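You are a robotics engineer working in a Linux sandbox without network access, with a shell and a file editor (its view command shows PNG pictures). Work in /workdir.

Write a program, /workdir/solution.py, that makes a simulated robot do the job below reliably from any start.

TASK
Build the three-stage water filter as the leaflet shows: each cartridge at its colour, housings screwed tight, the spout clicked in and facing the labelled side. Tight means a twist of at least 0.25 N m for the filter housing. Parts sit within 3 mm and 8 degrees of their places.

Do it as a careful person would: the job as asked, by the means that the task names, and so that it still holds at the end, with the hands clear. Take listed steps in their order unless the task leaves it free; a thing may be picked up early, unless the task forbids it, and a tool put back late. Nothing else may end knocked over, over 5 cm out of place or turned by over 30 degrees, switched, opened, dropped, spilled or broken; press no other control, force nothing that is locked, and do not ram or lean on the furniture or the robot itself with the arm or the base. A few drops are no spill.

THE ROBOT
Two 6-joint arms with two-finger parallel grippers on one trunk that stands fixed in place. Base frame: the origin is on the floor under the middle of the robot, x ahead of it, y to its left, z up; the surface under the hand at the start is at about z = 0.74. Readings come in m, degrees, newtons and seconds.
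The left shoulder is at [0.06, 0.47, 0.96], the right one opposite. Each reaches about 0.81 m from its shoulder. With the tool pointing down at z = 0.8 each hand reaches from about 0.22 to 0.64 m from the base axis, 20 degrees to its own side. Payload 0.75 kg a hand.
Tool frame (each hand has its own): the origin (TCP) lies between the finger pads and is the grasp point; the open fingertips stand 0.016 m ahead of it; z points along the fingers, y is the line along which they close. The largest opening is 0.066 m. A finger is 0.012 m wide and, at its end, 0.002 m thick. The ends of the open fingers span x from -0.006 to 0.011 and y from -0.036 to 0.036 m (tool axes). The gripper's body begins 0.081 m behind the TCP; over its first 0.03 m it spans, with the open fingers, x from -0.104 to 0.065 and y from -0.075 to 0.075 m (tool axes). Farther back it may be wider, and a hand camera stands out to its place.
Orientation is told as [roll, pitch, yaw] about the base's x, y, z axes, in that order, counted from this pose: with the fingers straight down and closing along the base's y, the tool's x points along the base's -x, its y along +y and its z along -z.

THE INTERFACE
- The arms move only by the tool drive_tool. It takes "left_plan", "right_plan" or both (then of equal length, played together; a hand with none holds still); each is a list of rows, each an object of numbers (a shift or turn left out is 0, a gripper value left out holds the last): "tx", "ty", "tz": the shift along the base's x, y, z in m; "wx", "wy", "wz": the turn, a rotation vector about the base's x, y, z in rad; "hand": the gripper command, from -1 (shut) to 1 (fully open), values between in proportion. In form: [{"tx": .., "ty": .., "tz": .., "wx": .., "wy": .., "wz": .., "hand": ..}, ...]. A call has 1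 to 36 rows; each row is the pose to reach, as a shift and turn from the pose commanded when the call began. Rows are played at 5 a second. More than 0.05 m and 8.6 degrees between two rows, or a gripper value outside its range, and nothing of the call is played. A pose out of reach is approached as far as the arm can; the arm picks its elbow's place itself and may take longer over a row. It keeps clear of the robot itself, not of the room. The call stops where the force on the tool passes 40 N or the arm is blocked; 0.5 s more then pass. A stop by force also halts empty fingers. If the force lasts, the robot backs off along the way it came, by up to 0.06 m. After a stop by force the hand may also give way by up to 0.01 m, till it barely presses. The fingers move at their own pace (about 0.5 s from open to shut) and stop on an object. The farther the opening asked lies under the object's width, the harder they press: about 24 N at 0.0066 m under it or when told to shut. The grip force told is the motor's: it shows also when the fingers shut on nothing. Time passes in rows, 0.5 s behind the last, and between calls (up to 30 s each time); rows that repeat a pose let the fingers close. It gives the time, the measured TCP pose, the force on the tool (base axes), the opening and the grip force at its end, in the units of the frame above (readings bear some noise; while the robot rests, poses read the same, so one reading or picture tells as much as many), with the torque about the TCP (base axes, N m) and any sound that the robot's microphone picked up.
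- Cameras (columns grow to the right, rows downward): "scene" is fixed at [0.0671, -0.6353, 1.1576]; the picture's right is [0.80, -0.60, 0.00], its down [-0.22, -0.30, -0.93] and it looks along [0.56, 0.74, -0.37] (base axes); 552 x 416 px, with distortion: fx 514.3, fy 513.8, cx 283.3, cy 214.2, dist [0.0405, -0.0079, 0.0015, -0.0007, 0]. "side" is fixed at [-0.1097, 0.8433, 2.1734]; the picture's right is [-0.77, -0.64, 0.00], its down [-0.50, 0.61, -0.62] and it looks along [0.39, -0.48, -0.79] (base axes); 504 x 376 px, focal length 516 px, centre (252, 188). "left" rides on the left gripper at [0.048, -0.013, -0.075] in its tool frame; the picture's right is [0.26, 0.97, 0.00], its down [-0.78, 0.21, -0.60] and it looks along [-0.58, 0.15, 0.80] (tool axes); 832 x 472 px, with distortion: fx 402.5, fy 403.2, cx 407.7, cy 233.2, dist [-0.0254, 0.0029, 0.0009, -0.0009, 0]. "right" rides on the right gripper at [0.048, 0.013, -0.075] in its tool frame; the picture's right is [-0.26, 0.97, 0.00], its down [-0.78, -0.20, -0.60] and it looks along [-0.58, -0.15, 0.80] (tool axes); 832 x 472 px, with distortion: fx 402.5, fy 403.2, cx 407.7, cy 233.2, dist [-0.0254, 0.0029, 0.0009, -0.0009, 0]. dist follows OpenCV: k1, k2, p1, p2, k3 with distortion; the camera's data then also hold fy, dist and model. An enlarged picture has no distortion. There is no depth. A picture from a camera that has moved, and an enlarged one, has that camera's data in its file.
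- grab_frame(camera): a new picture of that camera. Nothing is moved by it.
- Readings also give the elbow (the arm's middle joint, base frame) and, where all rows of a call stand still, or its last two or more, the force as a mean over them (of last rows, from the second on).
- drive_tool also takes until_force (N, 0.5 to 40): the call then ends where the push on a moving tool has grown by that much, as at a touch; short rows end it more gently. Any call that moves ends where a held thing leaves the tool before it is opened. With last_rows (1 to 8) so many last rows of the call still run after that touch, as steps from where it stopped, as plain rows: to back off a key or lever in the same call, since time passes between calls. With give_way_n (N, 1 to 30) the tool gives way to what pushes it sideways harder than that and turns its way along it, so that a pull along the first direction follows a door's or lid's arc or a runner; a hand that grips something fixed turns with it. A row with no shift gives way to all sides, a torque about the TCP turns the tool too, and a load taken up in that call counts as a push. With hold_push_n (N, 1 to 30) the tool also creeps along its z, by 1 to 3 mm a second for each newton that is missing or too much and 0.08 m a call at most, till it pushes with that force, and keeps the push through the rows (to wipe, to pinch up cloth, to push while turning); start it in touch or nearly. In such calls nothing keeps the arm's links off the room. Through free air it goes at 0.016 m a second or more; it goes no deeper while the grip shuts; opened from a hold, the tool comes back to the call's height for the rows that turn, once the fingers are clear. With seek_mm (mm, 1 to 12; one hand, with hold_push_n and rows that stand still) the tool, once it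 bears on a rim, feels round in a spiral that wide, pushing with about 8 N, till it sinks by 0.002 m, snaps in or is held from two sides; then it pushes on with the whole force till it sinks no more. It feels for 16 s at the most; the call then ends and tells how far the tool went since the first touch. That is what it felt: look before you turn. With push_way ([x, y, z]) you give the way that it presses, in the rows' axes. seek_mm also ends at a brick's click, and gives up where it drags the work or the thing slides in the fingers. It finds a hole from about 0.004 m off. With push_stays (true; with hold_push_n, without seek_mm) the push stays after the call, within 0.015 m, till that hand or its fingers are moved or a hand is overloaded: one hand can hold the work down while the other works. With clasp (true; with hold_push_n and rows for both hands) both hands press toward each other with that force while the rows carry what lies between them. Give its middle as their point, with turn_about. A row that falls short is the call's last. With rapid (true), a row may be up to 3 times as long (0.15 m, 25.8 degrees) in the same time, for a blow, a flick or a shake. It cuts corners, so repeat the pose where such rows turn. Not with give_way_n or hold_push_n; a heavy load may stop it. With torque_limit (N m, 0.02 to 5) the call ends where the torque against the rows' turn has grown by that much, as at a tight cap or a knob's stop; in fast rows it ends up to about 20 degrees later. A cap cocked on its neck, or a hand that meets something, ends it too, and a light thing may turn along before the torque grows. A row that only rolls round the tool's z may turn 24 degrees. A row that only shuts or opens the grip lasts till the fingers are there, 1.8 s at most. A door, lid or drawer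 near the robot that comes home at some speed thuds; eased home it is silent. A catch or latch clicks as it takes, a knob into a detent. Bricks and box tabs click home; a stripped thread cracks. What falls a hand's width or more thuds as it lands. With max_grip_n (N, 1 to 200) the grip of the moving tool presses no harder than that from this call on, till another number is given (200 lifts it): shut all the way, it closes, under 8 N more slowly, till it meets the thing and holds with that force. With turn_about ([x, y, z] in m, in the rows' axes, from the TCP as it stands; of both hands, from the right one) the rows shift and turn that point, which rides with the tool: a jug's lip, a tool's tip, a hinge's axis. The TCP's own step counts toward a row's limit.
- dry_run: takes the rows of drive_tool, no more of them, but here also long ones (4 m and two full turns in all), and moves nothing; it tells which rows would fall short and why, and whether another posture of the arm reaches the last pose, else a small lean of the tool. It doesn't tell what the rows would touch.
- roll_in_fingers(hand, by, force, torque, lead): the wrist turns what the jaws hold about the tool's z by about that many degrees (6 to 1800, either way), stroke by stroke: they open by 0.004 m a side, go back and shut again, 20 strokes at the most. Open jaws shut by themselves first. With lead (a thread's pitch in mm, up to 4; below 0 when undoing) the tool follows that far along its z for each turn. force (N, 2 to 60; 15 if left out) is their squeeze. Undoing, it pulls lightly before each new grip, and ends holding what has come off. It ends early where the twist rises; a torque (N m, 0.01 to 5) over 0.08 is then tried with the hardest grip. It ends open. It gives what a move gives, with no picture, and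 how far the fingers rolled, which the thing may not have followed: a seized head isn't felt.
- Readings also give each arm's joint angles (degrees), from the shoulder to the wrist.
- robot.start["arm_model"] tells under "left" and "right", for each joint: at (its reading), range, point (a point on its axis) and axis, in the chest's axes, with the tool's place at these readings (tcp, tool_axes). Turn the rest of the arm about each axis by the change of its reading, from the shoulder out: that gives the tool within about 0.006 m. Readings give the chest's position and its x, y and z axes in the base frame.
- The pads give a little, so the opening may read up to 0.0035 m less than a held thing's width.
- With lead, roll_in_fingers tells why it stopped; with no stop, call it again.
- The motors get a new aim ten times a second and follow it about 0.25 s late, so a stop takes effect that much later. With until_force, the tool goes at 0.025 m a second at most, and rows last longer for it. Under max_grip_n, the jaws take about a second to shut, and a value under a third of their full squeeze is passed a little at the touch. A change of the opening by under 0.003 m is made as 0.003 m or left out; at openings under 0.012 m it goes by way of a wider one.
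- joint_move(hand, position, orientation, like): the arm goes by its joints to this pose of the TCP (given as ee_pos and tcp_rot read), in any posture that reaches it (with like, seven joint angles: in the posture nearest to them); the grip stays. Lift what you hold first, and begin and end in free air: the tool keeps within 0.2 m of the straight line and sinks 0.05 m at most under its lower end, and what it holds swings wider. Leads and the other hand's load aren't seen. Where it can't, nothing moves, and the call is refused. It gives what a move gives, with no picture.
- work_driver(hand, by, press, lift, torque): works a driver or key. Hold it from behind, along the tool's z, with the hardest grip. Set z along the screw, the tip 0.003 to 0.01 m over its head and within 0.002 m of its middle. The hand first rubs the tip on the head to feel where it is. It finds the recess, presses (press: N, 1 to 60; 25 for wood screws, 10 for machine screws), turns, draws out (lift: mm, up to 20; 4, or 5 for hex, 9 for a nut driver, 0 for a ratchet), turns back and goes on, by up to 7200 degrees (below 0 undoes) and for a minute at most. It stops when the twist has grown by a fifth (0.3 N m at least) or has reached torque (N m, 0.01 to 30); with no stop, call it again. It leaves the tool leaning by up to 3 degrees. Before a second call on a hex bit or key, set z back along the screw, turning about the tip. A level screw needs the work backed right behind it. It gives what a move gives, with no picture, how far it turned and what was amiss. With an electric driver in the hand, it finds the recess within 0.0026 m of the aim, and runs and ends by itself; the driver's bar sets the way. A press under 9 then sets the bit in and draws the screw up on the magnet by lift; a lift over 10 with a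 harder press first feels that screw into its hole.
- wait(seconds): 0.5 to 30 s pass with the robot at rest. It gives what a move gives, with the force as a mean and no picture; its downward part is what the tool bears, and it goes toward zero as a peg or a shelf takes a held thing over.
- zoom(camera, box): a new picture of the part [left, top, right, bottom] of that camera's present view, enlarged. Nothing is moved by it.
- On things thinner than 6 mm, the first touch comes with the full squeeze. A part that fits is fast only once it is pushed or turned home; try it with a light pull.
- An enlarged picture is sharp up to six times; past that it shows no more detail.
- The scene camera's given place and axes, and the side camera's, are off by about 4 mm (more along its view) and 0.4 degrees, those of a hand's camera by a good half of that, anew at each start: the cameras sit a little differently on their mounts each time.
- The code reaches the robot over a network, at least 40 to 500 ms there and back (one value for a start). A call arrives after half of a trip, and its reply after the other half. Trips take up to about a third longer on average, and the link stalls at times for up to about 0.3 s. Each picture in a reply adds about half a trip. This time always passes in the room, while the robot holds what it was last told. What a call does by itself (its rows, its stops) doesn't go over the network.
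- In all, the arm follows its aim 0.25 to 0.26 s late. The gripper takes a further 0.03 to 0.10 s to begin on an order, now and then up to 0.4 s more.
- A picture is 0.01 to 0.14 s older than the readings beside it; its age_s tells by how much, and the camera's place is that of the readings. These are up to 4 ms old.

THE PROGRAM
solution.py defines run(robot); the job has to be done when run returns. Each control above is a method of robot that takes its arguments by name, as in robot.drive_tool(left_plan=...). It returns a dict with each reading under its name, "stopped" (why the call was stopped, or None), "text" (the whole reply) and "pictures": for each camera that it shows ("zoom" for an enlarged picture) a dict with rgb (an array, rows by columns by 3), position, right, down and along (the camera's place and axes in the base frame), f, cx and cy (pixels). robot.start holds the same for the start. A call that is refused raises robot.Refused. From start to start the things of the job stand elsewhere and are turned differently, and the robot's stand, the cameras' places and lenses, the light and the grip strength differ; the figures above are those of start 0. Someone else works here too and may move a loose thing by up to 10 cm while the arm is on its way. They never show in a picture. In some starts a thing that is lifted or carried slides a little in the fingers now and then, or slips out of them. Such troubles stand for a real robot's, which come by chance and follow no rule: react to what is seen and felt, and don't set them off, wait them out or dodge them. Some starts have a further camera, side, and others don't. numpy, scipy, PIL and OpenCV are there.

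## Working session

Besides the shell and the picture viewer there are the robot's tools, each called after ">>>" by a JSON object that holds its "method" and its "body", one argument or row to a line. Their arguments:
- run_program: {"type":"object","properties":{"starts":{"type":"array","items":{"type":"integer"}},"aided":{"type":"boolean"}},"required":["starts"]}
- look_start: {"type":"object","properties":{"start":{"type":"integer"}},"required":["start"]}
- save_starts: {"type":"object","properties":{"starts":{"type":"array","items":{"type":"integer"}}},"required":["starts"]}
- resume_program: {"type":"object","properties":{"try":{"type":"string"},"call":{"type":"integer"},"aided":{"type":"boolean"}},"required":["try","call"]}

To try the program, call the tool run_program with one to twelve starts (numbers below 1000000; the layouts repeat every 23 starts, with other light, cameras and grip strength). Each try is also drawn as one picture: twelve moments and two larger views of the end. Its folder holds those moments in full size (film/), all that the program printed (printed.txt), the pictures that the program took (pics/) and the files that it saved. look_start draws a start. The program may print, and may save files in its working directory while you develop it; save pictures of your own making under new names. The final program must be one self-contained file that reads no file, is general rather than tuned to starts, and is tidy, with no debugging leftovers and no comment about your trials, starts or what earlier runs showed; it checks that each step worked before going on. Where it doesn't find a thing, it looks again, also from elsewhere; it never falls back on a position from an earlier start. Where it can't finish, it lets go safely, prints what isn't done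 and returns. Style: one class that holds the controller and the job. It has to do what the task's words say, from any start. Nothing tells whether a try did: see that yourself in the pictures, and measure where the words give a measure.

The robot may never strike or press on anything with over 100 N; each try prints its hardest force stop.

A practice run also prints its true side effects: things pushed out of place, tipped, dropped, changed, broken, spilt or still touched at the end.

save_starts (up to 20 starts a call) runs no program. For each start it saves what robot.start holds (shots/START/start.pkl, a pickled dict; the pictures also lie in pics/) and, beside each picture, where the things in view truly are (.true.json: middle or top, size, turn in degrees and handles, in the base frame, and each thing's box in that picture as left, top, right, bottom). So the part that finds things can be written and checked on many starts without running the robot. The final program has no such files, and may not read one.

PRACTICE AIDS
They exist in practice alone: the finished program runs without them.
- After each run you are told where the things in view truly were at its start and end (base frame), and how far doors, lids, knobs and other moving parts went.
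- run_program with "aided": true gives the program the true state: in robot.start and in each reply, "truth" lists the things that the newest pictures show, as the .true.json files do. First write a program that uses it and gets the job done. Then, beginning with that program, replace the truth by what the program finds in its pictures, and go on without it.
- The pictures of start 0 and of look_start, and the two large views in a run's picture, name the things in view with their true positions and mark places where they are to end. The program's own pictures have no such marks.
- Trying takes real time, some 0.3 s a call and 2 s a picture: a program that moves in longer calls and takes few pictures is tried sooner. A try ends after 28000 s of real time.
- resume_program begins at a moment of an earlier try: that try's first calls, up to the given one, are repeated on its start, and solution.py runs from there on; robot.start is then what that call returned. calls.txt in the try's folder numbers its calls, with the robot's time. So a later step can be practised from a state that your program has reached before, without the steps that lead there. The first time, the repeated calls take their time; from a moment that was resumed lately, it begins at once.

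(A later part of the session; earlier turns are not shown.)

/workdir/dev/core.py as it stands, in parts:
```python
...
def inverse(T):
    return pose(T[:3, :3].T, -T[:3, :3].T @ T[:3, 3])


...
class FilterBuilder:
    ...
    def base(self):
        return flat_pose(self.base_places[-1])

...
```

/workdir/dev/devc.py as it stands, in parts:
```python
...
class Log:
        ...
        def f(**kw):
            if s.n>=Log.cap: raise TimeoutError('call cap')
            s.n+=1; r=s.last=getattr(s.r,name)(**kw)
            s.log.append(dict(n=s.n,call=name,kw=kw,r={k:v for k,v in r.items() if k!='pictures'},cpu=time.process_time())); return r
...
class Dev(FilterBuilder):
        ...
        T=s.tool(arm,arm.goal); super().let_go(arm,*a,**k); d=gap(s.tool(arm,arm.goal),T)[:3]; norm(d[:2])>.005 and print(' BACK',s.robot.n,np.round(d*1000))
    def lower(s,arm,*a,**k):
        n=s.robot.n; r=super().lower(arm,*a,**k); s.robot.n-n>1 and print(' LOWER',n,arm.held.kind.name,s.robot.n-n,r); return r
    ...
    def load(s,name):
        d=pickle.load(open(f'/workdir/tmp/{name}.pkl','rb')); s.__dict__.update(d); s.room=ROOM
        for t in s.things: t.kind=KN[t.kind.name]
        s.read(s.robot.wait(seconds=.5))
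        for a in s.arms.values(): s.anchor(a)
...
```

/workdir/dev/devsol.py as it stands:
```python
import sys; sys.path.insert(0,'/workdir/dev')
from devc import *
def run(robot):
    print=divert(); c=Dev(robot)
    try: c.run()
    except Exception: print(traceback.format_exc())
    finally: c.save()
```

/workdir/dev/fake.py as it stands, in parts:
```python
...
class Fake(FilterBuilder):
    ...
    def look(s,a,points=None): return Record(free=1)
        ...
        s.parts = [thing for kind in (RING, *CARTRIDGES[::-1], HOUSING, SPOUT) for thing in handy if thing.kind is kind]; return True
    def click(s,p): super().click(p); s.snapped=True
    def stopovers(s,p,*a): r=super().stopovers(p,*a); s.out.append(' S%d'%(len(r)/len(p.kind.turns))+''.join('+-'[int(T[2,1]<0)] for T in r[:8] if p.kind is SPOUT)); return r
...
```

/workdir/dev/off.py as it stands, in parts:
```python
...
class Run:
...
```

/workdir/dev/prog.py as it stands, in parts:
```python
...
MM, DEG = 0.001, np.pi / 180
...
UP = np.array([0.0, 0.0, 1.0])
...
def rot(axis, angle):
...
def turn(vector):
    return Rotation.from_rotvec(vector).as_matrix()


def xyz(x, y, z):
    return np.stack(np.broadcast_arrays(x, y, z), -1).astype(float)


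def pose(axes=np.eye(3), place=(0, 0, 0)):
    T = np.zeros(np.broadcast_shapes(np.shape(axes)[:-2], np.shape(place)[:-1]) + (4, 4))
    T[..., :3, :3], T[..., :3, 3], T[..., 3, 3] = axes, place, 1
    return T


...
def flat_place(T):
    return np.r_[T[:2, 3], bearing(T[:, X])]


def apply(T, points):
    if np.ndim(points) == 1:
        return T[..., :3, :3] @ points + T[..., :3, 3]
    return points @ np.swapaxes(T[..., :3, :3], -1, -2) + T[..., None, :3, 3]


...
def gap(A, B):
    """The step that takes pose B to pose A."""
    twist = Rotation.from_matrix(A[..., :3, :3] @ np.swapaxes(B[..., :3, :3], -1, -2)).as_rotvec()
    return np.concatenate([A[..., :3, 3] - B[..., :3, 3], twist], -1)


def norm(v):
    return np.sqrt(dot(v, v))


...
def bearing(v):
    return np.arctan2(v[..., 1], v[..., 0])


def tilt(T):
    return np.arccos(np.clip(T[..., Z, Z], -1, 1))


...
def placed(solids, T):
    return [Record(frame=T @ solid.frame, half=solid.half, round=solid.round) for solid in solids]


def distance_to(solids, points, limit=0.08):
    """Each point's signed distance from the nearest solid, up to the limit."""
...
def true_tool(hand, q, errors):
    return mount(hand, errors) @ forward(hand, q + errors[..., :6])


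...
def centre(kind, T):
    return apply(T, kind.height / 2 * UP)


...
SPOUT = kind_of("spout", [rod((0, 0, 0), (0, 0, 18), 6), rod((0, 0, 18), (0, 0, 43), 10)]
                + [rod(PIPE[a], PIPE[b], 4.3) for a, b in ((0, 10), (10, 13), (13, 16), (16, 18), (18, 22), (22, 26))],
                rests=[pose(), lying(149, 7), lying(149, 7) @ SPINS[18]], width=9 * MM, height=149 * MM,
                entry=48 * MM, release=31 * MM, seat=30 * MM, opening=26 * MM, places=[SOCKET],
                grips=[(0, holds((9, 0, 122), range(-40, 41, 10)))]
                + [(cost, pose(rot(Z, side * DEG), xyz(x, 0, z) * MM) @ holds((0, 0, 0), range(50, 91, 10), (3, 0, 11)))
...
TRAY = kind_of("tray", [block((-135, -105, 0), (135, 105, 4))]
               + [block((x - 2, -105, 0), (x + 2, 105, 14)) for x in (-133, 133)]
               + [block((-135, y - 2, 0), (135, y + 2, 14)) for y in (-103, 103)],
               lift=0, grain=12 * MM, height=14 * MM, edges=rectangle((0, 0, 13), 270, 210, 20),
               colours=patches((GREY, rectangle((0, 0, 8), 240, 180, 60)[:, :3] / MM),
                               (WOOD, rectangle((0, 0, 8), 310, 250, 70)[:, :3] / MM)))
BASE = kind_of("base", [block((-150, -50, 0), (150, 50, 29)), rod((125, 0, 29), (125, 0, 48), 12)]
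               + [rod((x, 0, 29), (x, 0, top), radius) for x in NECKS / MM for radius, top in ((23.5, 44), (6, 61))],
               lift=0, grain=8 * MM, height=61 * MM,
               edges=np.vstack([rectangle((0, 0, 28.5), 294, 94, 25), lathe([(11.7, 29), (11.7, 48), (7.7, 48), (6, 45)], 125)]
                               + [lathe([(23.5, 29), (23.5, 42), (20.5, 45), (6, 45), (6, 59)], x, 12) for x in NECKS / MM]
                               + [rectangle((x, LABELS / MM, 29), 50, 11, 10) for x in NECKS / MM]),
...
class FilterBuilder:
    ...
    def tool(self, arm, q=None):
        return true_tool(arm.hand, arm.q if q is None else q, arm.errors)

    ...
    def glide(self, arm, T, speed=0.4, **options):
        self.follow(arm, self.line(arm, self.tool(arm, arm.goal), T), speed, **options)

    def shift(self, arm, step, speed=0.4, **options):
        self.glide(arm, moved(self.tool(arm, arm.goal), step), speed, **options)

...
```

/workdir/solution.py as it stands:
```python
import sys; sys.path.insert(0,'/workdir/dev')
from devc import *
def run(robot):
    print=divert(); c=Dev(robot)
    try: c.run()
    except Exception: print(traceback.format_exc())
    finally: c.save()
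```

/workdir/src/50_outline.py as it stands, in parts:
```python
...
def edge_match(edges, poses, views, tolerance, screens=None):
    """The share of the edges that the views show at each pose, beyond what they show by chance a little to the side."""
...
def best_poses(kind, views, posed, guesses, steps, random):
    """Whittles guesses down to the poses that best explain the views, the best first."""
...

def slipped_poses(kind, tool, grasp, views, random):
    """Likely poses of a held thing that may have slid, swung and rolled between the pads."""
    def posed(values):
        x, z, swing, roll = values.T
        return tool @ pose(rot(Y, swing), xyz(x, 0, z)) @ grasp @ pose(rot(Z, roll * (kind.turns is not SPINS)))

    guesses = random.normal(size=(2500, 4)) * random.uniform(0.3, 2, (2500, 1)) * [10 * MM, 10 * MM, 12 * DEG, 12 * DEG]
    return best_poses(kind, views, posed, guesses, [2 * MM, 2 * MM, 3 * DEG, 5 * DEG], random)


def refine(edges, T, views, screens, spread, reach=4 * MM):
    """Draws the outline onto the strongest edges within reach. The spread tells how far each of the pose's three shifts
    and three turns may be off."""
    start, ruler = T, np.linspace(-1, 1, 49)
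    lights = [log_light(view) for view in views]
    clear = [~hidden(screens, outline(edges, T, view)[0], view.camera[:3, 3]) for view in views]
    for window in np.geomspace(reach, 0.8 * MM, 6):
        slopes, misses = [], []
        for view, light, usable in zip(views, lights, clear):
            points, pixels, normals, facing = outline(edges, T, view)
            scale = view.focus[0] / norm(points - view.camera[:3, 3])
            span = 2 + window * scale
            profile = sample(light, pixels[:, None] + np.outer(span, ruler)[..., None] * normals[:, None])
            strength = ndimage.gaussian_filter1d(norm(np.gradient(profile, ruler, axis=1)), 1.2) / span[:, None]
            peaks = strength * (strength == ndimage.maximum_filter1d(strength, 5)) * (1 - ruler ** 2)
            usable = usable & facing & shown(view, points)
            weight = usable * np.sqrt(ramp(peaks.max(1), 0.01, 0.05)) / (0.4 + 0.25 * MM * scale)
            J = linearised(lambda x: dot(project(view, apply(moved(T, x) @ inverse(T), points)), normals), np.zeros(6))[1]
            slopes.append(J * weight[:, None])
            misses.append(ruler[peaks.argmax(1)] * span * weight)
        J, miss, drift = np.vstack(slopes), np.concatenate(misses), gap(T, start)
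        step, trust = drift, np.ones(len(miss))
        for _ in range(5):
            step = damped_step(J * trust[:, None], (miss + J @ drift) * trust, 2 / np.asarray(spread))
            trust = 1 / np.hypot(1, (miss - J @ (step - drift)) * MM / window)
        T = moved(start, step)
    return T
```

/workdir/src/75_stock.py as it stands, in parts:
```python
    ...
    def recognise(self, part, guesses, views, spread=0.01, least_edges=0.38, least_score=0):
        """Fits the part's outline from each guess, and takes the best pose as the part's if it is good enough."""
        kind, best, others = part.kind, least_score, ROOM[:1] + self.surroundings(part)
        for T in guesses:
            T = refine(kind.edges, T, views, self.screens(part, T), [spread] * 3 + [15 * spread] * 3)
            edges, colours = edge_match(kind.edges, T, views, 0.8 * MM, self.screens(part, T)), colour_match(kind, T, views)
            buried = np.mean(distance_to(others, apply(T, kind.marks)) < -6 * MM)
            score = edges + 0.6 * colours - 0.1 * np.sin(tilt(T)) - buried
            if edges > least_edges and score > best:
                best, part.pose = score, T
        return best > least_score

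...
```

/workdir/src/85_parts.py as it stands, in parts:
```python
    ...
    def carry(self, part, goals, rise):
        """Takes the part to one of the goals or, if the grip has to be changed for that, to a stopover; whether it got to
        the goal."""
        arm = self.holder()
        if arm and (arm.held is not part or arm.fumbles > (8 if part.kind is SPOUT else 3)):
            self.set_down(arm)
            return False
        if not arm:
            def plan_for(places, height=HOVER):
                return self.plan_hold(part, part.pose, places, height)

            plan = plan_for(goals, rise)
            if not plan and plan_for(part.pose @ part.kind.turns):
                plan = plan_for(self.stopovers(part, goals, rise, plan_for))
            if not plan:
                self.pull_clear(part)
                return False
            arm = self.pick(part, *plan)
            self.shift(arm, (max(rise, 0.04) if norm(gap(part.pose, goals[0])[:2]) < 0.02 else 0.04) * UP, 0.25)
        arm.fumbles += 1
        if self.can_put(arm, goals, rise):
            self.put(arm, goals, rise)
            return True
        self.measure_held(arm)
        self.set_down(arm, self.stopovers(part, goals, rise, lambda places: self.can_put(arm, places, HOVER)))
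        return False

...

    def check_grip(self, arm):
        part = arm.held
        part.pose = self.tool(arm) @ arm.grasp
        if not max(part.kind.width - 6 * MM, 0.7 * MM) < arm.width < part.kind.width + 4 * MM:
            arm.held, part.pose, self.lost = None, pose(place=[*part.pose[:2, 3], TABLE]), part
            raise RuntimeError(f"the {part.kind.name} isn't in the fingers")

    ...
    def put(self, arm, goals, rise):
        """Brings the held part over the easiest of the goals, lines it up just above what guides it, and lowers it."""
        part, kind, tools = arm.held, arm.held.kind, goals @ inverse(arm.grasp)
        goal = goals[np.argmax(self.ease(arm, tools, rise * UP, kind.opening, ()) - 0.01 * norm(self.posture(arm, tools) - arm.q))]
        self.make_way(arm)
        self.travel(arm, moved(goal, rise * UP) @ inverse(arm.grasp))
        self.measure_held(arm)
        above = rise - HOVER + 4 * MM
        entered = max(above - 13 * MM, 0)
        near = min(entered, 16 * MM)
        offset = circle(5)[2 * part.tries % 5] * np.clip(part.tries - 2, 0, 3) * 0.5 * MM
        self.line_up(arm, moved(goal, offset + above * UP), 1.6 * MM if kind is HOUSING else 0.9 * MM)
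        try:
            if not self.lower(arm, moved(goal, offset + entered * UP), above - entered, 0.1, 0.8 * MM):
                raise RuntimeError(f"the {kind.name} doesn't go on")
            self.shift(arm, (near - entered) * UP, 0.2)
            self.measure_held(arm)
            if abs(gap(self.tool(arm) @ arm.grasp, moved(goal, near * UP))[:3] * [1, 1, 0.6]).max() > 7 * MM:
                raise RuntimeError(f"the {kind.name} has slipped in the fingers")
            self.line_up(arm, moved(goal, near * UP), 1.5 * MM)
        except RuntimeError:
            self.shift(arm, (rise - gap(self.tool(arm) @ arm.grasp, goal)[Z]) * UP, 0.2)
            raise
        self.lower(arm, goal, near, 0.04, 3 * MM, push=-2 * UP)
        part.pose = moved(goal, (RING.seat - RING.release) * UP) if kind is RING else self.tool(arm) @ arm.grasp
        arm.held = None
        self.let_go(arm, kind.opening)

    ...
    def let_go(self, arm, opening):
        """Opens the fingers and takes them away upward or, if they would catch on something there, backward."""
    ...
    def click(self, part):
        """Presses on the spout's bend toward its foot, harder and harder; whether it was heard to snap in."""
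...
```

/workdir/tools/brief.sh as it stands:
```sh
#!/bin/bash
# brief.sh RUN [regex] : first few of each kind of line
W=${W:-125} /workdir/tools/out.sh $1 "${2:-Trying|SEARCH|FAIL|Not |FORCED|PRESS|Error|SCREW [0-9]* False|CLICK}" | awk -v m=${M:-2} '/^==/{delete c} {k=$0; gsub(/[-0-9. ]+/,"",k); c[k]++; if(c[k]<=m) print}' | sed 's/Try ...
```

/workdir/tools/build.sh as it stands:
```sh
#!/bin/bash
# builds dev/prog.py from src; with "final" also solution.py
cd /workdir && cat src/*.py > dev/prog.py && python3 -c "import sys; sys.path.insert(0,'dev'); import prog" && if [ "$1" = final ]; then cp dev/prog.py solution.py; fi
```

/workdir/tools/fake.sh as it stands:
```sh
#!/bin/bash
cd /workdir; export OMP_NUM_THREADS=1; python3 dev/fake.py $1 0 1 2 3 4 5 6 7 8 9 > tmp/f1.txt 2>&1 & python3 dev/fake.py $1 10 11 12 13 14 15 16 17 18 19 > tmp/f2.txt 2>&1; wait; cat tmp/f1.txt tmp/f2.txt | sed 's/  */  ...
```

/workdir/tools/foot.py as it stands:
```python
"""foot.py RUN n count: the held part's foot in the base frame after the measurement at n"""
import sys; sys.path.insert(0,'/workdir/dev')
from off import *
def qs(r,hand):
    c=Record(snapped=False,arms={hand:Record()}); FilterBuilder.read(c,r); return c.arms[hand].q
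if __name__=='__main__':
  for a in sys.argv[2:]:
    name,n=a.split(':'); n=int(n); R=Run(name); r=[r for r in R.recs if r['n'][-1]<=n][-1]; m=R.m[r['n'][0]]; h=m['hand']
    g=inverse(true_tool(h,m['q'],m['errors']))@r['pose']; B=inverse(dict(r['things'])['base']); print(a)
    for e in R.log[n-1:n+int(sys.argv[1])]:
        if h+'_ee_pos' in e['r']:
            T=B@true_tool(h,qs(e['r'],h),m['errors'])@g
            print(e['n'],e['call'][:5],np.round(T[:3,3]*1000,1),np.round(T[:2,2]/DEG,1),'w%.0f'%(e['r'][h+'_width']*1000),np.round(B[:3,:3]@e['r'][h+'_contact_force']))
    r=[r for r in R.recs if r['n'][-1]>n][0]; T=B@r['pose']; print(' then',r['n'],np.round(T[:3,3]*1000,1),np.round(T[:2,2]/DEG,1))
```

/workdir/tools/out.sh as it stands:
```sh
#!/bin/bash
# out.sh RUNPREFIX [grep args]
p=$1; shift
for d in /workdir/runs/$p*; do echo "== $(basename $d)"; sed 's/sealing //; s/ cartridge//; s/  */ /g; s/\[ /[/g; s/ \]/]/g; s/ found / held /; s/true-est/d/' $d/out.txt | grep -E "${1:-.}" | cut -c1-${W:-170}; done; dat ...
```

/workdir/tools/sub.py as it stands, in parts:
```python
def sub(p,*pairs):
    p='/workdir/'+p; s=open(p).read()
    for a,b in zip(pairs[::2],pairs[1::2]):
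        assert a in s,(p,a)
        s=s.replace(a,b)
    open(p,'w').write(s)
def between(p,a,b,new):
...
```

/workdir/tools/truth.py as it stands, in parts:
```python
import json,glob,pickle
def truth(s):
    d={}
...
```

View /workdir/tmp/a.png

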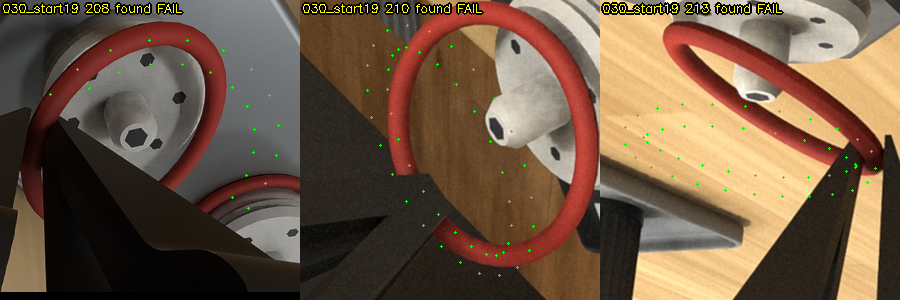

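```bash
cd /workdir && python3 tools/foot.py 6 030_start9:551 | sed 's/  */ /g' | cut -c1-100; python3 - <<'EOF'
import sys; sys.path.insert(0,'/workdir/tools')
from foot import *
# landing of every housing: foot before the fingers open, and as seen afterwards
for d in sorted(glob.glob('/workdir/runs/029*')+glob.glob('/workdir/runs/030*')):
    R=Run(d.split('/')[-1]); out=[]
    for a,b in zip(R.recs,R.recs[1:]):
        if a['kind']=='housing' and a['by']=='found' and b['kind']=='housing' and b['by']=='inspect':
            b=[x for x in R.recs if x['n']==b['n']][-1]; m=R.m[a['n'][0]]; h=m['hand']; g=inverse(true_tool(h,m['q'],m['errors']))@a['pose']; B=inverse(dict(a['things'])['base'])
            e=[e for e in R.log[a['n'][-1]:b['n'][0]] if 't' in e['r'] and e['r'][h+'_width']<.06][-1]
            p=(B@true_tool(h,qs(e['r'],h),m['errors'])@g)[:3,3]; x=NECKS[abs(NECKS-p[0]).argmin()]; s=(B@b['pose'])[:3,3]
            out.append('%s>%s'%(np.round((p-[x,0,0])*1000,1),np.round((s-[x,0,0])*1000,1)))
    print(d[-7:],*out)
EOF
```

```text
030_start9:551
551 drive [61.8 -0.9 48.8] [-0.2 0. ] w54 [ 1. -1. 0.]
552 drive [60.6 -2.6 49.3] [0. 0.3] w54 [-1. 2. -6.]
553 drive [59.1 -0.1 52.4] [ 0.3 -0.2] w54 [-1. 2. -5.]
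554 drive [58.5 2.3 44.2] [ 0.3 -0.6] w54 [ 0. -2. 8.]
555 drive [58.2 2.1 38.6] [ 0.3 -0.3] w66 [-1. 3. 4.]
556 drive [ 57.7 0.4 103.6] [0.3 0.1] w66 [ 0. -0. -5.]
557 drive [ 10.5 -84.6 135.7] [-18.7 -46.2] w66 [-5. 6. -0.]
 then [558, 560] [56.8 3.3 45. ] [-0.4 0.3]
start10 [-0.1  0.1 42.6]>[-0.3 -0.5 41.3] [ 1.1 -0.6 42.1]>[-0.2 -0.6 41.5] [-1.2 -0.2 41. ]>[-0.3 -0.3 41.5]
start11 [ 0.6 -1.  39.3]>[-0.3 -0.7 41.2] [-0.7 -0.  40.4]>[ 0.  -1.1 41.7] [ 0.  -0.7 40.3]>[ 0.5  0.1 41.5]
start13 [ 0.3 -0.7 40.5]>[ 0.6 -1.9 41.9] [ 0.2 -1.1 42.2]>[ 0.2 -1.2 41.5] [ 1.3 -0.4 40.5]>[-0.1 -0.3 41.6]
start15 [ 0.3  0.3 41.2]>[ 0.6 -1.9 41.6] [ 0.3 -0.5 41.5]>[ 0.8 -0.9 41.8] [-1.2  0.7 42.5]>[ 0.5 -0.6 42.1]
start18 [ 0.2  0.9 40.1]>[ 0.2 -1.4 41.6] [ 0.1 -1.  43.3]>[ 0.2 -0.8 41.7] [ 0.8 -1.  41.4]>[ 0.6 -0.5 42.3]
start12 [-0.1  0.2 41.5]>[ 0.3 -0.7 41.7] [-0.8 -0.7 41.2]>[ 0.7 -0.3 41.7] [-0.9 -1.9 42. ]>[ 0.8  0.5 41.7]
start13 [ 0.5 -0.7 41.4]>[ 0.5 -0.6 41.7] [ 1.2 -0.8 41.9]>[ 0.1 -0.6 41.4] [ 0.3 -0.1 40.8]>[ 2.3 -1.4 42.1]
start16 [ 0.2 -0.5 39.6]>[-0.4  0.  42.1] [-0.6  0.  42.2]>[-0.  -0.3 42.1] [-0.4  0.3 41.2]>[-0.1 -0.5 41.7]
start19 [-0.8  0.1 40.2]>[-0.  -0.6 41.9] [-1.2  0.2 41.5]>[ 0.3 -0.2 41.7] [ 0.1  1.4 40.7]>[ 0.5 -0.4 42.4]
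_start3 [ 1.1 -0.  39.8]>[-1.3 -0.1 41.9] [-0.6 -0.5 41.5]>[-1.1  0.4 41.6] [-0.1 -1.  39.7]>[-1.   0.5 41.9]
_start9 [ 0.2 -0.1 41.5]>[ 0.3 -0.5 41.6] [-0.4  0.3 40.6]>[ 0.6 -0.6 41.6] [-1.5  2.3 44.2]>[-3.2  3.3 45. ] [ 0.1 -0.4 39.7]>[ 0.4 -0.  41.6]
```

```bash
cd /workdir && cat > tmp/e.py <<'EOF'
import sys; sys.path.insert(0,'/workdir/tools')
from sub import *
between('src/50_outline.py','def slipped_poses','def refine','''def slipped_poses(kind, tool, grasp, views, random):
    """Likely poses of a held thing that may have slid and swung between the pads and, if it is thin, rolled."""
    tubes = kind.edges[kind.edges[:, 12] > 0]
    pivot, along = tubes[norm(apply(grasp, tubes[:, :3])).argmin(), :6].reshape(2, 3)

    def posed(values):
        x, z, swing, roll = values.T
        rolled = pose(turn(np.outer(roll * (kind.width < 0.02), along)), pivot) @ pose(place=-pivot)
        return tool @ pose(rot(Y, swing), xyz(x, 0, z)) @ grasp @ rolled

    guesses = random.normal(size=(3000, 4)) * random.uniform(0.3, 2, (3000, 1)) * [10 * MM, 10 * MM, 12 * DEG, 12 * DEG]
    return best_poses(kind, views, posed, guesses, [2 * MM, 2 * MM, 3 * DEG, 5 * DEG], random)


''')
sub('src/75_stock.py','buried = np.mean(','buried = 0 if kind is BASE else np.mean(')
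sub('src/85_parts.py','0.04, 3 * MM, push','0.04, 2.2 * MM, push',
'''            self.shift(arm, (max(rise, 0.04) if norm(gap(part.pose, goals[0])[:2]) < 0.02 else 0.04) * UP, 0.25)
''','''            if part.kind is SPOUT and tilt(part.pose) < 10 * DEG:
                self.draw_out(arm)
            else:
                self.shift(arm, (max(rise, 0.04) if norm(gap(part.pose, goals[0])[:2]) < 0.02 else 0.04) * UP, 0.25)
''','''    def check_grip(self, arm):''','''    def draw_out(self, arm):
        """Sets the spout upright and lifts it out of its sleeve; puts it back if the tray is felt or seen to come along."""
        part, start = arm.held, self.tool(arm, arm.goal)
        tray = min((thing for thing in self.things if thing.kind is TRAY), key=lambda thing: norm(gap(thing.pose, start)[:3]))
        self.glide(arm, pose(rot(Z, bearing(part.pose[:, X])), part.pose[:3, 3]) @ inverse(arm.grasp), 0.1)
        before = edge_match(TRAY.edges, tray.pose, [self.look(arm)], 2 * MM)
        self.shift(arm, 0.04 * UP, 0.15)
        after = edge_match(TRAY.edges, tray.pose, [self.look(arm)], 2 * MM)
        sag = gap(self.tool(arm, arm.goal), self.tool(arm))[Z]
        if sag > (5 + part.tries / 2) * MM or sag > part.tries / 2 * MM and after < before / 2 - 0.05:
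            self.glide(arm, start, 0.15)
            arm.held = None
            self.let_go(arm, SPOUT.opening)
            raise RuntimeError("the spout sticks in its sleeve")

    def check_grip(self, arm):''')
sub('dev/devc.py',"    def lower(s,","""    def draw_out(s,arm):
        sc=[]; f=prog.edge_match; prog.edge_match=lambda *a:(sc.append(f(*a)),sc[-1])[1]
        try: super().draw_out(arm)
        finally: prog.edge_match=f; print('DRAW',s.robot.n,np.array(sc),'sag %.1f'%(gap(s.tool(arm,arm.goal),s.tool(arm))[Z]*1000))
    def lower(s,""")
sub('dev/fake.py',"    def click(s,p)","    def draw_out(s,arm): prog.edge_match=lambda *a:1; super().draw_out(arm)\n    def click(s,p)")
EOF
python3 tmp/e.py && tools/build.sh && export OMP_NUM_THREADS=1 && (python3 dev/fake.py 2 4 > tmp/h1.txt 2>&1 & python3 tools/held.py 030_start19 030_start3 | tr ' ' '\n' | grep -E '^(20[0-9]|21|22|23)[0-9]*r|s3' | tr '\n' ' '; wait; cat tmp/h1.txt)
```

```text
208r1:12/28(14),66/65(4)d9 213r3:14/28(12),65/88(3)d13 224r1:25/31(11),64/65(2)d7 228r3:8/27(11),76/87(2)d7 239r1:68/62(2) 589s3:72/61(5) 601s3:67/53(6) 208r1:71/65(2),68/65(3)d3 212r1:66/65(2) 577s3:14/36(18),36/34(6)d40 837s3:15/27(17),69/58(1)d38 846s3:67/48(2) 4 [ 343.  -47. -104.] .. rL20/20^13 rL0/0_15 rL10/0_15 oL30/30_62 bL10/10_62 wL20/20_62 hR20/20_72 hR10/10_72 hR30/30_72 sR10/10o122 !The filter is built. | 285 calls 941s cpu 14
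```

```bash
cd /workdir && tools/build.sh final
```

```text
(no output)
```

>>> {"method": "run_program", "body": {
  "starts": [14]
}}

```text
start 14: the program ran to its end; ended at 1512 s after 601 calls; force stops 0; side effects: none; picture: runs/031_start14/film.png
truly, at the start (base frame, m): filter base middle [0.475, 0.031, 0.77], turned -166.0 degrees; sealing ring middle [0.47, 0.277, 0.753], turned -86.0 degrees; white filter cartridge middle [0.639, 0.385, 0.79], turned -86.0 degrees; sealing ring middle [0.558, 0.284, 0.753], turned -86.0 degrees; black filter cartridge middle [0.463, 0.372, 0.79], turned -86.0 degrees; sealing ring middle [0.646, 0.29, 0.753], turned -86.0 degrees; orange filter cartridge middle [0.551, 0.378, 0.79], turned -86.0 degrees; filter housing middle [0.395, -0.257, 0.768], turned -97.0 degrees; filter housing middle [0.583, -0.226, 0.801], turned -90.0 degrees; filter housing middle [0.671, -0.225, 0.801], turned -90.0 degrees; filter spout middle [0.583, -0.326, 0.818], turned -90.0 degrees; cartridge tray middle [0.555, 0.329, 0.747], turned -86.0 degrees; housing tray middle [0.584, -0.271, 0.751], turned -90.0 degrees
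truly, at the end (base frame, m): filter base middle [0.34, 0.008, 0.77], turned -125.0 degrees; sealing ring middle [0.306, -0.04, 0.771], turned -87.0 degrees; white filter cartridge middle [0.402, 0.096, 0.831], turned -167.0 degrees; sealing ring middle [0.354, 0.028, 0.771], turned -120.0 degrees; black filter cartridge middle [0.354, 0.028, 0.831], turned -125.0 degrees; sealing ring middle [0.403, 0.096, 0.771], turned -118.0 degrees; orange filter cartridge middle [0.306, -0.041, 0.831], turned -161.0 degrees; filter housing middle [0.306, -0.041, 0.831], turned -63.0 degrees; filter housing middle [0.403, 0.096, 0.831], turned -37.0 degrees; filter housing middle [0.354, 0.028, 0.831], turned -72.0 degrees; filter spout middle [0.245, -0.077, 0.846], turned -126.0 degrees; cartridge tray middle [0.554, 0.329, 0.747], turned -86.0 degrees; housing tray middle [0.584, -0.271, 0.751], turned -90.0 degrees
The filter is built.
```

```bash
cd /workdir && cp solution.py tmp/solution_031.py && cp dev/devsol.py solution.py
```

```text
(no output)
```

>>> {"method": "run_program", "body": {
  "starts": [23,25,28,30,35,41],
  "aided": true
}}

```text
start 23: the program ran to its end; ended at 1699 s after 663 calls; force stops 0; side effects: none; picture: runs/032_start23/film.png
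truly, at the start (base frame, m): filter base middle [0.503, 0.04, 0.77], turned 151.0 degrees; sealing ring middle [0.477, 0.268, 0.753], turned -80.0 degrees; white filter cartridge middle [0.634, 0.392, 0.79], turned -80.0 degrees; sealing ring middle [0.564, 0.283, 0.753], turned -80.0 degrees; black filter cartridge middle [0.461, 0.361, 0.79], turned -80.0 degrees; sealing ring middle [0.651, 0.298, 0.753], turned -80.0 degrees; orange filter cartridge middle [0.548, 0.377, 0.79], turned -80.0 degrees; filter housing middle [0.346, -0.211, 0.768], turned -125.0 degrees; filter housing middle [0.575, -0.196, 0.801], turned -87.0 degrees; filter housing middle [0.663, -0.192, 0.801], turned -87.0 degrees; filter spout middle [0.579, -0.296, 0.818], turned -87.0 degrees; cartridge tray middle [0.556, 0.327, 0.747], turned -80.0 degrees
truly, at the end (base frame, m): filter base middle [0.328, 0.018, 0.77], turned -124.0 degrees; sealing ring middle [0.295, -0.032, 0.771], turned -106.0 degrees; white filter cartridge middle [0.388, 0.107, 0.831], turned -153.0 degrees; sealing ring middle [0.342, 0.038, 0.771], turned -123.0 degrees; black filter cartridge middle [0.341, 0.037, 0.831], turned -144.0 degrees; sealing ring middle [0.389, 0.107, 0.771], turned -109.0 degrees; orange filter cartridge middle [0.294, -0.032, 0.831], turned -137.0 degrees; filter housing middle [0.295, -0.032, 0.831], turned -62.0 degrees; filter housing middle [0.389, 0.107, 0.831], turned -33.0 degrees; filter housing middle [0.342, 0.037, 0.831], turned -29.0 degrees; filter spout middle [0.235, -0.071, 0.846], turned -123.0 degrees; cartridge tray middle [0.556, 0.327, 0.747], turned -80.0 degrees

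start 25: the program ran to its end; ended at 1829 s after 713 calls; force stops 1, the hardest at 40 N; side effects: none; picture: runs/032_start25/film.png
truly, at the start (base frame, m): filter base middle [0.565, 0.04, 0.77], turned 94.0 degrees; sealing ring middle [0.48, 0.319, 0.753], turned -92.0 degrees; white filter cartridge middle [0.66, 0.406, 0.79], turned -92.0 degrees; sealing ring middle [0.568, 0.315, 0.753], turned -92.0 degrees; black filter cartridge middle [0.484, 0.414, 0.79], turned -92.0 degrees; sealing ring middle [0.656, 0.311, 0.753], turned -92.0 degrees; orange filter cartridge middle [0.572, 0.41, 0.79], turned -92.0 degrees; filter housing middle [0.474, -0.239, 0.772], turned -103.0 degrees; filter housing middle [0.577, -0.221, 0.801], turned -93.0 degrees; filter housing middle [0.665, -0.225, 0.801], turned -93.0 degrees; filter spout middle [0.571, -0.321, 0.818], turned -93.0 degrees
truly, at the end (base frame, m): filter base middle [0.32, 0.0, 0.77], turned -119.0 degrees; sealing ring middle [0.289, -0.051, 0.771], turned -88.0 degrees; white filter cartridge middle [0.372, 0.095, 0.831], turned -154.0 degrees; sealing ring middle [0.332, 0.022, 0.771], turned -123.0 degrees; black filter cartridge middle [0.332, 0.022, 0.831], turned -127.0 degrees; sealing ring middle [0.373, 0.095, 0.771], turned -122.0 degrees; orange filter cartridge middle [0.29, -0.052, 0.831], turned -168.0 degrees; filter housing middle [0.29, -0.052, 0.831], turned -55.0 degrees; filter housing middle [0.373, 0.094, 0.831], turned -45.0 degrees; filter housing middle [0.331, 0.021, 0.831], turned -66.0 degrees; filter spout middle [0.234, -0.093, 0.846], turned -123.0 degrees; cartridge tray middle [0.57, 0.36, 0.747], turned -92.0 degrees;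 housing tray middle [0.575, -0.266, 0.751], turned -93.0 degrees

start 28: the program ran to its end; ended at 1502 s after 610 calls; force stops 0; side effects: none; picture: runs/032_start28/film.png
truly, at the start (base frame, m): filter base middle [0.484, -0.076, 0.77], turned 11.0 degrees; sealing ring middle [0.46, 0.239, 0.753], turned -93.0 degrees; white filter cartridge middle [0.64, 0.325, 0.79], turned -93.0 degrees; sealing ring middle [0.548, 0.234, 0.753], turned -93.0 degrees; black filter cartridge middle [0.465, 0.333, 0.79], turned -93.0 degrees; sealing ring middle [0.636, 0.23, 0.753], turned -93.0 degrees; orange filter cartridge middle [0.553, 0.329, 0.79], turned -93.0 degrees; filter housing middle [0.399, -0.311, 0.768], turned 97.0 degrees; filter housing middle [0.58, -0.317, 0.801], turned -91.0 degrees; filter housing middle [0.668, -0.319, 0.801], turned -91.0 degrees; filter spout middle [0.577, -0.417, 0.818], turned -91.0 degrees
truly, at the end (base frame, m): filter base middle [0.357, -0.046, 0.77], turned -43.0 degrees; sealing ring middle [0.401, -0.086, 0.771], turned 151.0 degrees; white filter cartridge middle [0.277, 0.027, 0.831], turned -156.0 degrees; sealing ring middle [0.34, -0.03, 0.771], turned -133.0 degrees; black filter cartridge middle [0.339, -0.03, 0.831], turned -81.0 degrees; sealing ring middle [0.278, 0.026, 0.771], turned -120.0 degrees; orange filter cartridge middle [0.4, -0.086, 0.831], turned -67.0 degrees; filter housing middle [0.401, -0.087, 0.831], turned -69.0 degrees; filter housing middle [0.277, 0.027, 0.831], turned 11.0 degrees; filter housing middle [0.339, -0.03, 0.831], turned 3.0 degrees; filter spout middle [0.429, -0.152, 0.846], turned -44.0 degrees; housing tray middle [0.579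, -0.362, 0.751], turned -91.0 degrees; cartridge tray middle [0.549, 0.279, 0.747], turned -93.0 degrees

start 30: the program ran to its end; ended at 2072 s after 842 calls; force stops 0; side effects: none; picture: runs/032_start30/film.png
truly, at the start (base frame, m): filter base middle [0.599, 0.035, 0.77], turned 71.0 degrees; sealing ring middle [0.464, 0.331, 0.753], turned -94.0 degrees; white filter cartridge middle [0.646, 0.414, 0.79], turned -94.0 degrees; sealing ring middle [0.552, 0.325, 0.753], turned -94.0 degrees; black filter cartridge middle [0.47, 0.426, 0.79], turned -94.0 degrees; sealing ring middle [0.64, 0.319, 0.753], turned -94.0 degrees; orange filter cartridge middle [0.558, 0.42, 0.79], turned -94.0 degrees; filter housing middle [0.492, -0.257, 0.772], turned 2.0 degrees; filter housing middle [0.546, -0.24, 0.801], turned -98.0 degrees; filter housing middle [0.634, -0.252, 0.801], turned -98.0 degrees; filter spout middle [0.532, -0.339, 0.818], turned -98.0 degrees; cartridge tray middle [0.555, 0.37, 0.747], turned -94.0 degrees; water filter leaflet middle [0.809, 0.057, 0.873], turned -90.0 degrees
truly, at the end (base frame, m): filter base middle [0.323, 0.002, 0.77], turned -59.0 degrees; sealing ring middle [0.354, -0.049, 0.771], turned 58.0 degrees; white filter cartridge middle [0.268, 0.095, 0.831], turned -116.0 degrees; sealing ring middle [0.311, 0.022, 0.771], turned -139.0 degrees; black filter cartridge middle [0.311, 0.023, 0.831], turned -108.0 degrees; sealing ring middle [0.268, 0.094, 0.771], turned 76.0 degrees; orange filter cartridge middle [0.354, -0.049, 0.831], turned -175.0 degrees; filter housing middle [0.354, -0.049, 0.831], turned 172.0 degrees; filter housing middle [0.267, 0.095, 0.831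], turned -76.0 degrees; filter housing middle [0.311, 0.023, 0.831], turned -27.0 degrees; filter spout middle [0.364, -0.121, 0.846], turned -56.0 degrees; cartridge tray middle [0.555, 0.37, 0.747], turned -94.0 degrees; housing tray middle [0.54, -0.285, 0.751], turned -98.0 degrees

start 35: the program ran to its end; ended at 1741 s after 680 calls; force stops 2, the hardest at 40 N; side effects: none; picture: runs/032_start35/film.png
truly, at the start (base frame, m): filter base middle [0.561, 0.073, 0.77], turned 152.0 degrees; sealing ring middle [0.461, 0.313, 0.753], turned -94.0 degrees; white filter cartridge middle [0.644, 0.394, 0.79], turned -94.0 degrees; sealing ring middle [0.549, 0.306, 0.753], turned -94.0 degrees; black filter cartridge middle [0.468, 0.407, 0.79], turned -94.0 degrees; sealing ring middle [0.636, 0.299, 0.753], turned -94.0 degrees; orange filter cartridge middle [0.556, 0.401, 0.79], turned -94.0 degrees; filter housing middle [0.481, -0.22, 0.772], turned -115.0 degrees; filter housing middle [0.573, -0.206, 0.801], turned -97.0 degrees; filter housing middle [0.66, -0.217, 0.801], turned -97.0 degrees; filter spout middle [0.559, -0.305, 0.818], turned -97.0 degrees; cartridge tray middle [0.552, 0.351, 0.747], turned -94.0 degrees
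truly, at the end (base frame, m): filter base middle [0.301, 0.009, 0.77], turned -114.0 degrees; sealing ring middle [0.276, -0.046, 0.771], turned -106.0 degrees; white filter cartridge middle [0.345, 0.107, 0.831], turned -166.0 degrees; sealing ring middle [0.311, 0.031, 0.771], turned -140.0 degrees; black filter cartridge middle [0.311, 0.03, 0.831], turned -151.0 degrees; sealing ring middle [0.345, 0.107, 0.771], turned -130.0 degrees; orange filter cartridge middle [0.276, -0.046, 0.831], turned -171.0 degrees; filter housing middle [0.277, -0.046, 0.831], turned -51.0 degrees; filter housing middle [0.345, 0.108, 0.831], turned -59.0 degrees; filter housing middle [0.311, 0.031, 0.831], turned -53.0 degrees; filter spout middle [0.224, -0.094, 0.846], turned -114.0 degrees; cartridge tray middle [0.551, 0.351, 0.747], turned -94.0 degrees

start 41: the program ran to its end; ended at 1452 s after 603 calls; force stops 0; side effects: none; picture: runs/032_start41/film.png
truly, at the start (base frame, m): filter base middle [0.492, 0.018, 0.77], turned -116.0 degrees; sealing ring middle [0.479, 0.279, 0.753], turned -95.0 degrees; white filter cartridge middle [0.663, 0.359, 0.79], turned -95.0 degrees; sealing ring middle [0.567, 0.272, 0.753], turned -95.0 degrees; black filter cartridge middle [0.488, 0.374, 0.79], turned -95.0 degrees; sealing ring middle [0.655, 0.264, 0.753], turned -95.0 degrees; orange filter cartridge middle [0.575, 0.366, 0.79], turned -95.0 degrees; filter housing middle [0.469, -0.346, 0.772], turned -72.0 degrees; filter housing middle [0.564, -0.281, 0.801], turned -91.0 degrees; filter housing middle [0.652, -0.282, 0.801], turned -91.0 degrees; filter spout middle [0.562, -0.381, 0.818], turned -91.0 degrees; cartridge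 tray middle [0.571, 0.316, 0.747], turned -95.0 degrees
truly, at the end (base frame, m): filter base middle [0.321, 0.007, 0.77], turned -115.0 degrees; sealing ring middle [0.296, -0.048, 0.771], turned -81.0 degrees; white filter cartridge middle [0.367, 0.105, 0.831], turned -174.0 degrees; sealing ring middle [0.332, 0.03, 0.771], turned -132.0 degrees; black filter cartridge middle [0.331, 0.029, 0.831], turned -144.0 degrees; sealing ring middle [0.367, 0.105, 0.771], turned -133.0 degrees; orange filter cartridge middle [0.297, -0.047, 0.831], turned -156.0 degrees; filter housing middle [0.296, -0.047, 0.831], turned -51.0 degrees; filter housing middle [0.367, 0.105, 0.831], turned -37.0 degrees; filter housing middle [0.332, 0.029, 0.831], turned -50.0 degrees; filter spout middle [0.242, -0.095, 0.846], turned -113.0 degrees; housing tray middle [0.563, -0.326, 0.751], turned -91.0 degrees; cartridge tray middle [0.571, 0.316, 0.747], turned -95.0 degrees
```

```bash
cd /workdir && M=2 W=125 tools/brief.sh 032 'Trying|SEARCH|FAIL|Not |PRESS|Error|SCREW [0-9]* False|DRAW|BACK|built'; grep -h SCREW runs/029*/out.txt runs/03[02]*/out.txt | cut -d' ' -f3- | sort | uniq -c
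```

```text
== 032_start23
 rec 186 held ring FAIL v1 e0.47 c0.62 est [60.6 0.1 49.3] t0.1 d [-0.1 -0.3 -0.3] t1.0
PRESS 233
 rec 316 held black FAIL v1 e0.18 c0.77 est [-23.4 -1.8 132.9] t0.3 d [0.7 -0.3 -0.9] t1.0
 rec 327 held black FAIL v1 e0.48 c0.77 est [-24.4 -0.5 97.3] t0.3 d [-0.3 -0.5 0.7] t0.0
DRAW 619 [0.32 0.44] sag 1.7
The filter is built.
== 032_start25
DRAW 663 [0.38 0.31] sag 2.5
The filter is built.
== 032_start28
DRAW 563 [0.39 0.35] sag 0.7
The filter is built.
== 032_start30
PRESS 275
SCREW 532 False 0.15! 0.4 0.15! 0.4 0.15! 0.4 0.15! 0.4 0.15! 0.35 0.15! 0.3
! the housing doesn't sit right.
DRAW 798 [0.41 0.29] sag 1.5
The filter is built.
== 032_start35
 rec 321 held black FAIL v1 e0.21 c0.77 est [-23.8 -1.5 133.2] t0.3 d [0.4 -0.2 -1.2] t1.0
 rec 336 held black FAIL v1 e0.36 c0.77 est [-25.2 -0.8 99.8] t0.5 d [2.4 0.5 2.2] t1.0
DRAW 637 [0.44 0.32] sag 1.2
The filter is built.
== 032_start41
PRESS 203
DRAW 551 [0.44 0.39] sag 1.2
The filter is built.
01:30
      1 False 0.15! 0.4 0.15! 0.4 0.15! 0.4 0.15! 0.4 0.15! 0.35 0.15! 0.3
     51 True 0.15 0.15 0.15! 0.4!
```

```bash
cd /workdir && W=130 tools/out.sh 032_start30 | grep -B5 -A14 'SCREW 532' | grep -v -E 'base|HOME|orange|black'; grep -h HEARD runs/029*/out.txt runs/03[02]*/out.txt | cut -d' ' -f3- | sed 's/[0-9.]//g' | sort | uniq -c; python3 - <<'EOF'
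import pickle
L=pickle.load(open('/workdir/runs/032_start30/log.pkl','rb'))['log']
print(*['%d:%s q%.0f w%.1f z%.0f t%.2f%s|'%(e['n'],e['kw']['torque_limit'],e['r'][h+'_joint angles'][6],e['r'][h+'_width']*1000,e['r'][h+'_ee_pos'][2]*1000,e['r'][h+'_ft_torque'][2],'!' if e['r']['stopped'] else '') for e in L if 'torque_limit' in e['kw'] and e['n']<640 for h in ['left' if 'left_plan' in e['kw'] else 'right']])
EOF
```

```text
 rec 426 held housing OK v3 e0.73 c0.57 est [-106.5 -1. 188.3] t1.5 d [3.6 -1.3 -2.3] t1.0
 rec 436 held housing OK v3 e0.68 c0.53 est [-109.7 -0.7 106.6] t0.4 d [4.9 -2.9 -2.6] t0.0
 LOWER 439 housing 3 False
 rec 448 spot housing OK v2 e0.75 c0.57 est [-111.5 -0.6 91.1] t0.3 d [2.9 0.5 -0.1] t0.0
 settle 510 l [-1.9 0.6 0.] -> [-0.6 0.2 -0.6] 4
SCREW 532 False 0.15! 0.4 0.15! 0.4 0.15! 0.4 0.15! 0.4 0.15! 0.35 0.15! 0.3
 rec 536 inspect housing OK v2 e0.75 c0.66 est [-111.9 0.4 91.1] t0.1 d [3.8 0.4 -0.1] t0.0
Trying again, since the housing doesn't sit right.
 rec 546 inspect housing OK v2 e0.75 c0.60 est [-108.5 1.5 91.5] t0.3 d [0.5 -0.7 -0.5] t0.0
 rec 559 inspect housing OK v2 e0.76 c0.49 est [-108.4 1.2 91.] t0.2 d [0.3 -0.5 -0.] t0.0
HOLD 559 housing left lean 0/0 camz -0.0 z72 q [-59. 24. 99. -4. 58. -32.] slant 0
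 rec 572 held housing OK v3 e0.70 c0.58 est [-107.3 -0. 224.3] t0.7 d [4.1 -0.9 0.7] t1.0
 rec 582 held housing OK v3 e0.64 c0.23 est [-109.2 3. 107.1] t1.1 d [1.6 -1.4 -1.1] t1.0
 LOWER 585 housing 3 False
 rec 594 inspect housing OK v2 e0.72 c0.48 est [-110.5 0.3 99.5] t0.5 d [1.5 -1.2 -0.5] t0.0
     16 snap
457:0.15 q58 w54.3 z877 t-0.19!| 465:0.4 q-19 w54.6 z878 t0.21| 471:0.15 q71 w54.9 z877 t-0.19!| 478:0.4 q-20 w55.1 z878 t0.21| 483:0.15 q90 w54.1 z878 t-0.20!| 491:0.4 q-20 w54.9 z879 t0.12| 496:0.15 q14 w54.6 z878 t-0.19!| 502:0.4 q-20 w55.1 z879 t0.13| 507:0.15 q69 w54.1 z878 t-0.23!| 516:0.35 q-20 w54.3 z878 t0.11| 521:0.15 q62 w54.9 z878 t-0.21!| 529:0.3 q-20 w55.1 z878 t0.12| 601:0.15 q-68 w54.3 z883 t0.12| 602:0.15 q-150 w54.3 z882 t0.11| 608:0.15 q-73 w54.9 z879 t0.15| 609:0.15 q-150 w54.9 z878 t0.18| 614:0.15 q22 w54.3 z876 t-0.69!| 621:0.4 q17 w55.1 z877 t-0.74!|
```

```bash
cd /workdir && python3 - <<'EOF'
import sys; sys.path[:0]=['/workdir/dev','/workdir/tools']
from fake import *
for st in range(20):
    c=Fake(st); tr=sorted([t for t in c.things if t.kind is TRAY],key=lambda t:t.pose[1,3]); F=lambda T:'%d,%d,%d'%tuple(flat_place(T)*[1000,1000,1/DEG])
    ly=[t for t in c.things if tilt(t.pose)>1]
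    print(st,F(c.base.pose),F(tr[0].pose),F(tr[1].pose),*['L%d,%d,%d'%(*apply(inverse(tr[0].pose),centre(t.kind,t.pose))[:2]*1000,bearing(t.pose[:,2])/DEG) for t in ly],end=' | ')
EOF
```

```text
0 503,40,151 577,-241,3 556,327,10 L-229,42,-125 | 1 523,11,-13 567,-284,3 555,370,9 L-103,-14,87 | 2 565,40,94 575,-266,-3 570,360,-3 L-102,21,-103 | 3 520,-16,179 579,-357,-4 552,256,-7 L-178,17,83 | 4 482,-3,-146 556,-254,3 574,383,2 | 5 484,-76,11 577,-362,-1 550,281,-3 L-179,47,97 | 6 522,82,-9 566,-266,-6 558,332,-4 L-93,-29,84 | 7 599,35,71 541,-285,-7 555,370,-4 L-52,20,2 | 8 498,17,-57 558,-323,-10 566,319,-3 | 9 530,-50,63 547,-340,-5 556,285,-6 L-96,-10,90 | 10 522,-43,-112 578,-337,2 550,274,3 L-179,34,-101 | 11 520,38,-41 549,-251,-1 551,380,9 L-102,-1,-93 | 12 561,73,152 567,-251,-6 552,351,-4 L-89,20,-115 | 13 574,38,-113 552,-276,-6 548,368,4 | 14 475,31,-166 584,-271,0 555,329,3 L-188,14,-97 | 15 494,-4,32 546,-365,7 571,265,-6 L-92,-3,114 | 16 535,96,28 578,-264,3 563,375,-9 L-180,75,-105 | 17 505,-15,-34 558,-318,2 562,289,-9 | 18 492,18,-116 563,-326,-1 571,316,-5 L-93,-21,-72 | 19 530,34,-5 599,-332,-14 609,317,6 L-103,-13,-109 | 
```

```bash
cd /workdir && cat > tools/fakenew.py <<'EOF'
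"""kinematic dry run on perturbed layouts: fakenew.py SEED..."""
import sys; sys.path[:0]=['/workdir/dev','/workdir/tools']
from fake import *
def make(seed):
    c=Fake(seed%20,seed); r=np.random.default_rng(seed); old=[t.pose for t in c.things]
    about=lambda p,d,a:pose(rot(Z,a),p+d)@pose(place=-p)
    for _ in range(500):
        M={s:about(xyz(.56,.3*s,0),r.uniform(-1,1,3)*[.025,.012,0],r.uniform(-6,6)*DEG) for s in(1,-1)}
        for t,T in zip(c.things,old):
            t.pose=about(T[:3,3],r.uniform(-1,1,3)*[.025,.02,0],r.uniform(0,7))@T if t is c.base else M[np.sign(T[1,3])]@T
            if tilt(T)>1: t.pose=about(centre(t.kind,t.pose),r.uniform(-1,1,3)*[.012,.015,0],r.uniform(-25,25)*DEG)@t.pose
        if all(distance_to([s for o in c.things if o is not t and (t is c.base or o.kind is not TRAY) for s in placed(o.kind.solids,o.pose)],apply(t.pose,t.kind.marks)).min()>(.01 if t is c.base else -.002) for t in c.things if t is c.base or tilt(t.pose)>1): break
    return c
if __name__=='__main__':
  for seed in map(int,sys.argv[1:]):
    c=make(seed); at=np.round(flat_place(c.base.pose)*[1000,1000,1/DEG]); prog.print=lambda m:c.out.append(' !'+m[-30:]) if not c.out or m[-20:] not in c.out[-1] else None
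    c.run(); print(seed,'OK' if all(p.home for p in c.parts) else 'FAIL',at,np.round(flat_place(c.base.pose)*[1000,1000,1/DEG]),''.join(c.out[:-1])[:260],flush=True)
EOF
OMP_NUM_THREADS=1 nohup nice python3 tools/fakenew.py $(seq 100 189) > tmp/new1.txt 2>&1 &
```

```text
(no output)
```

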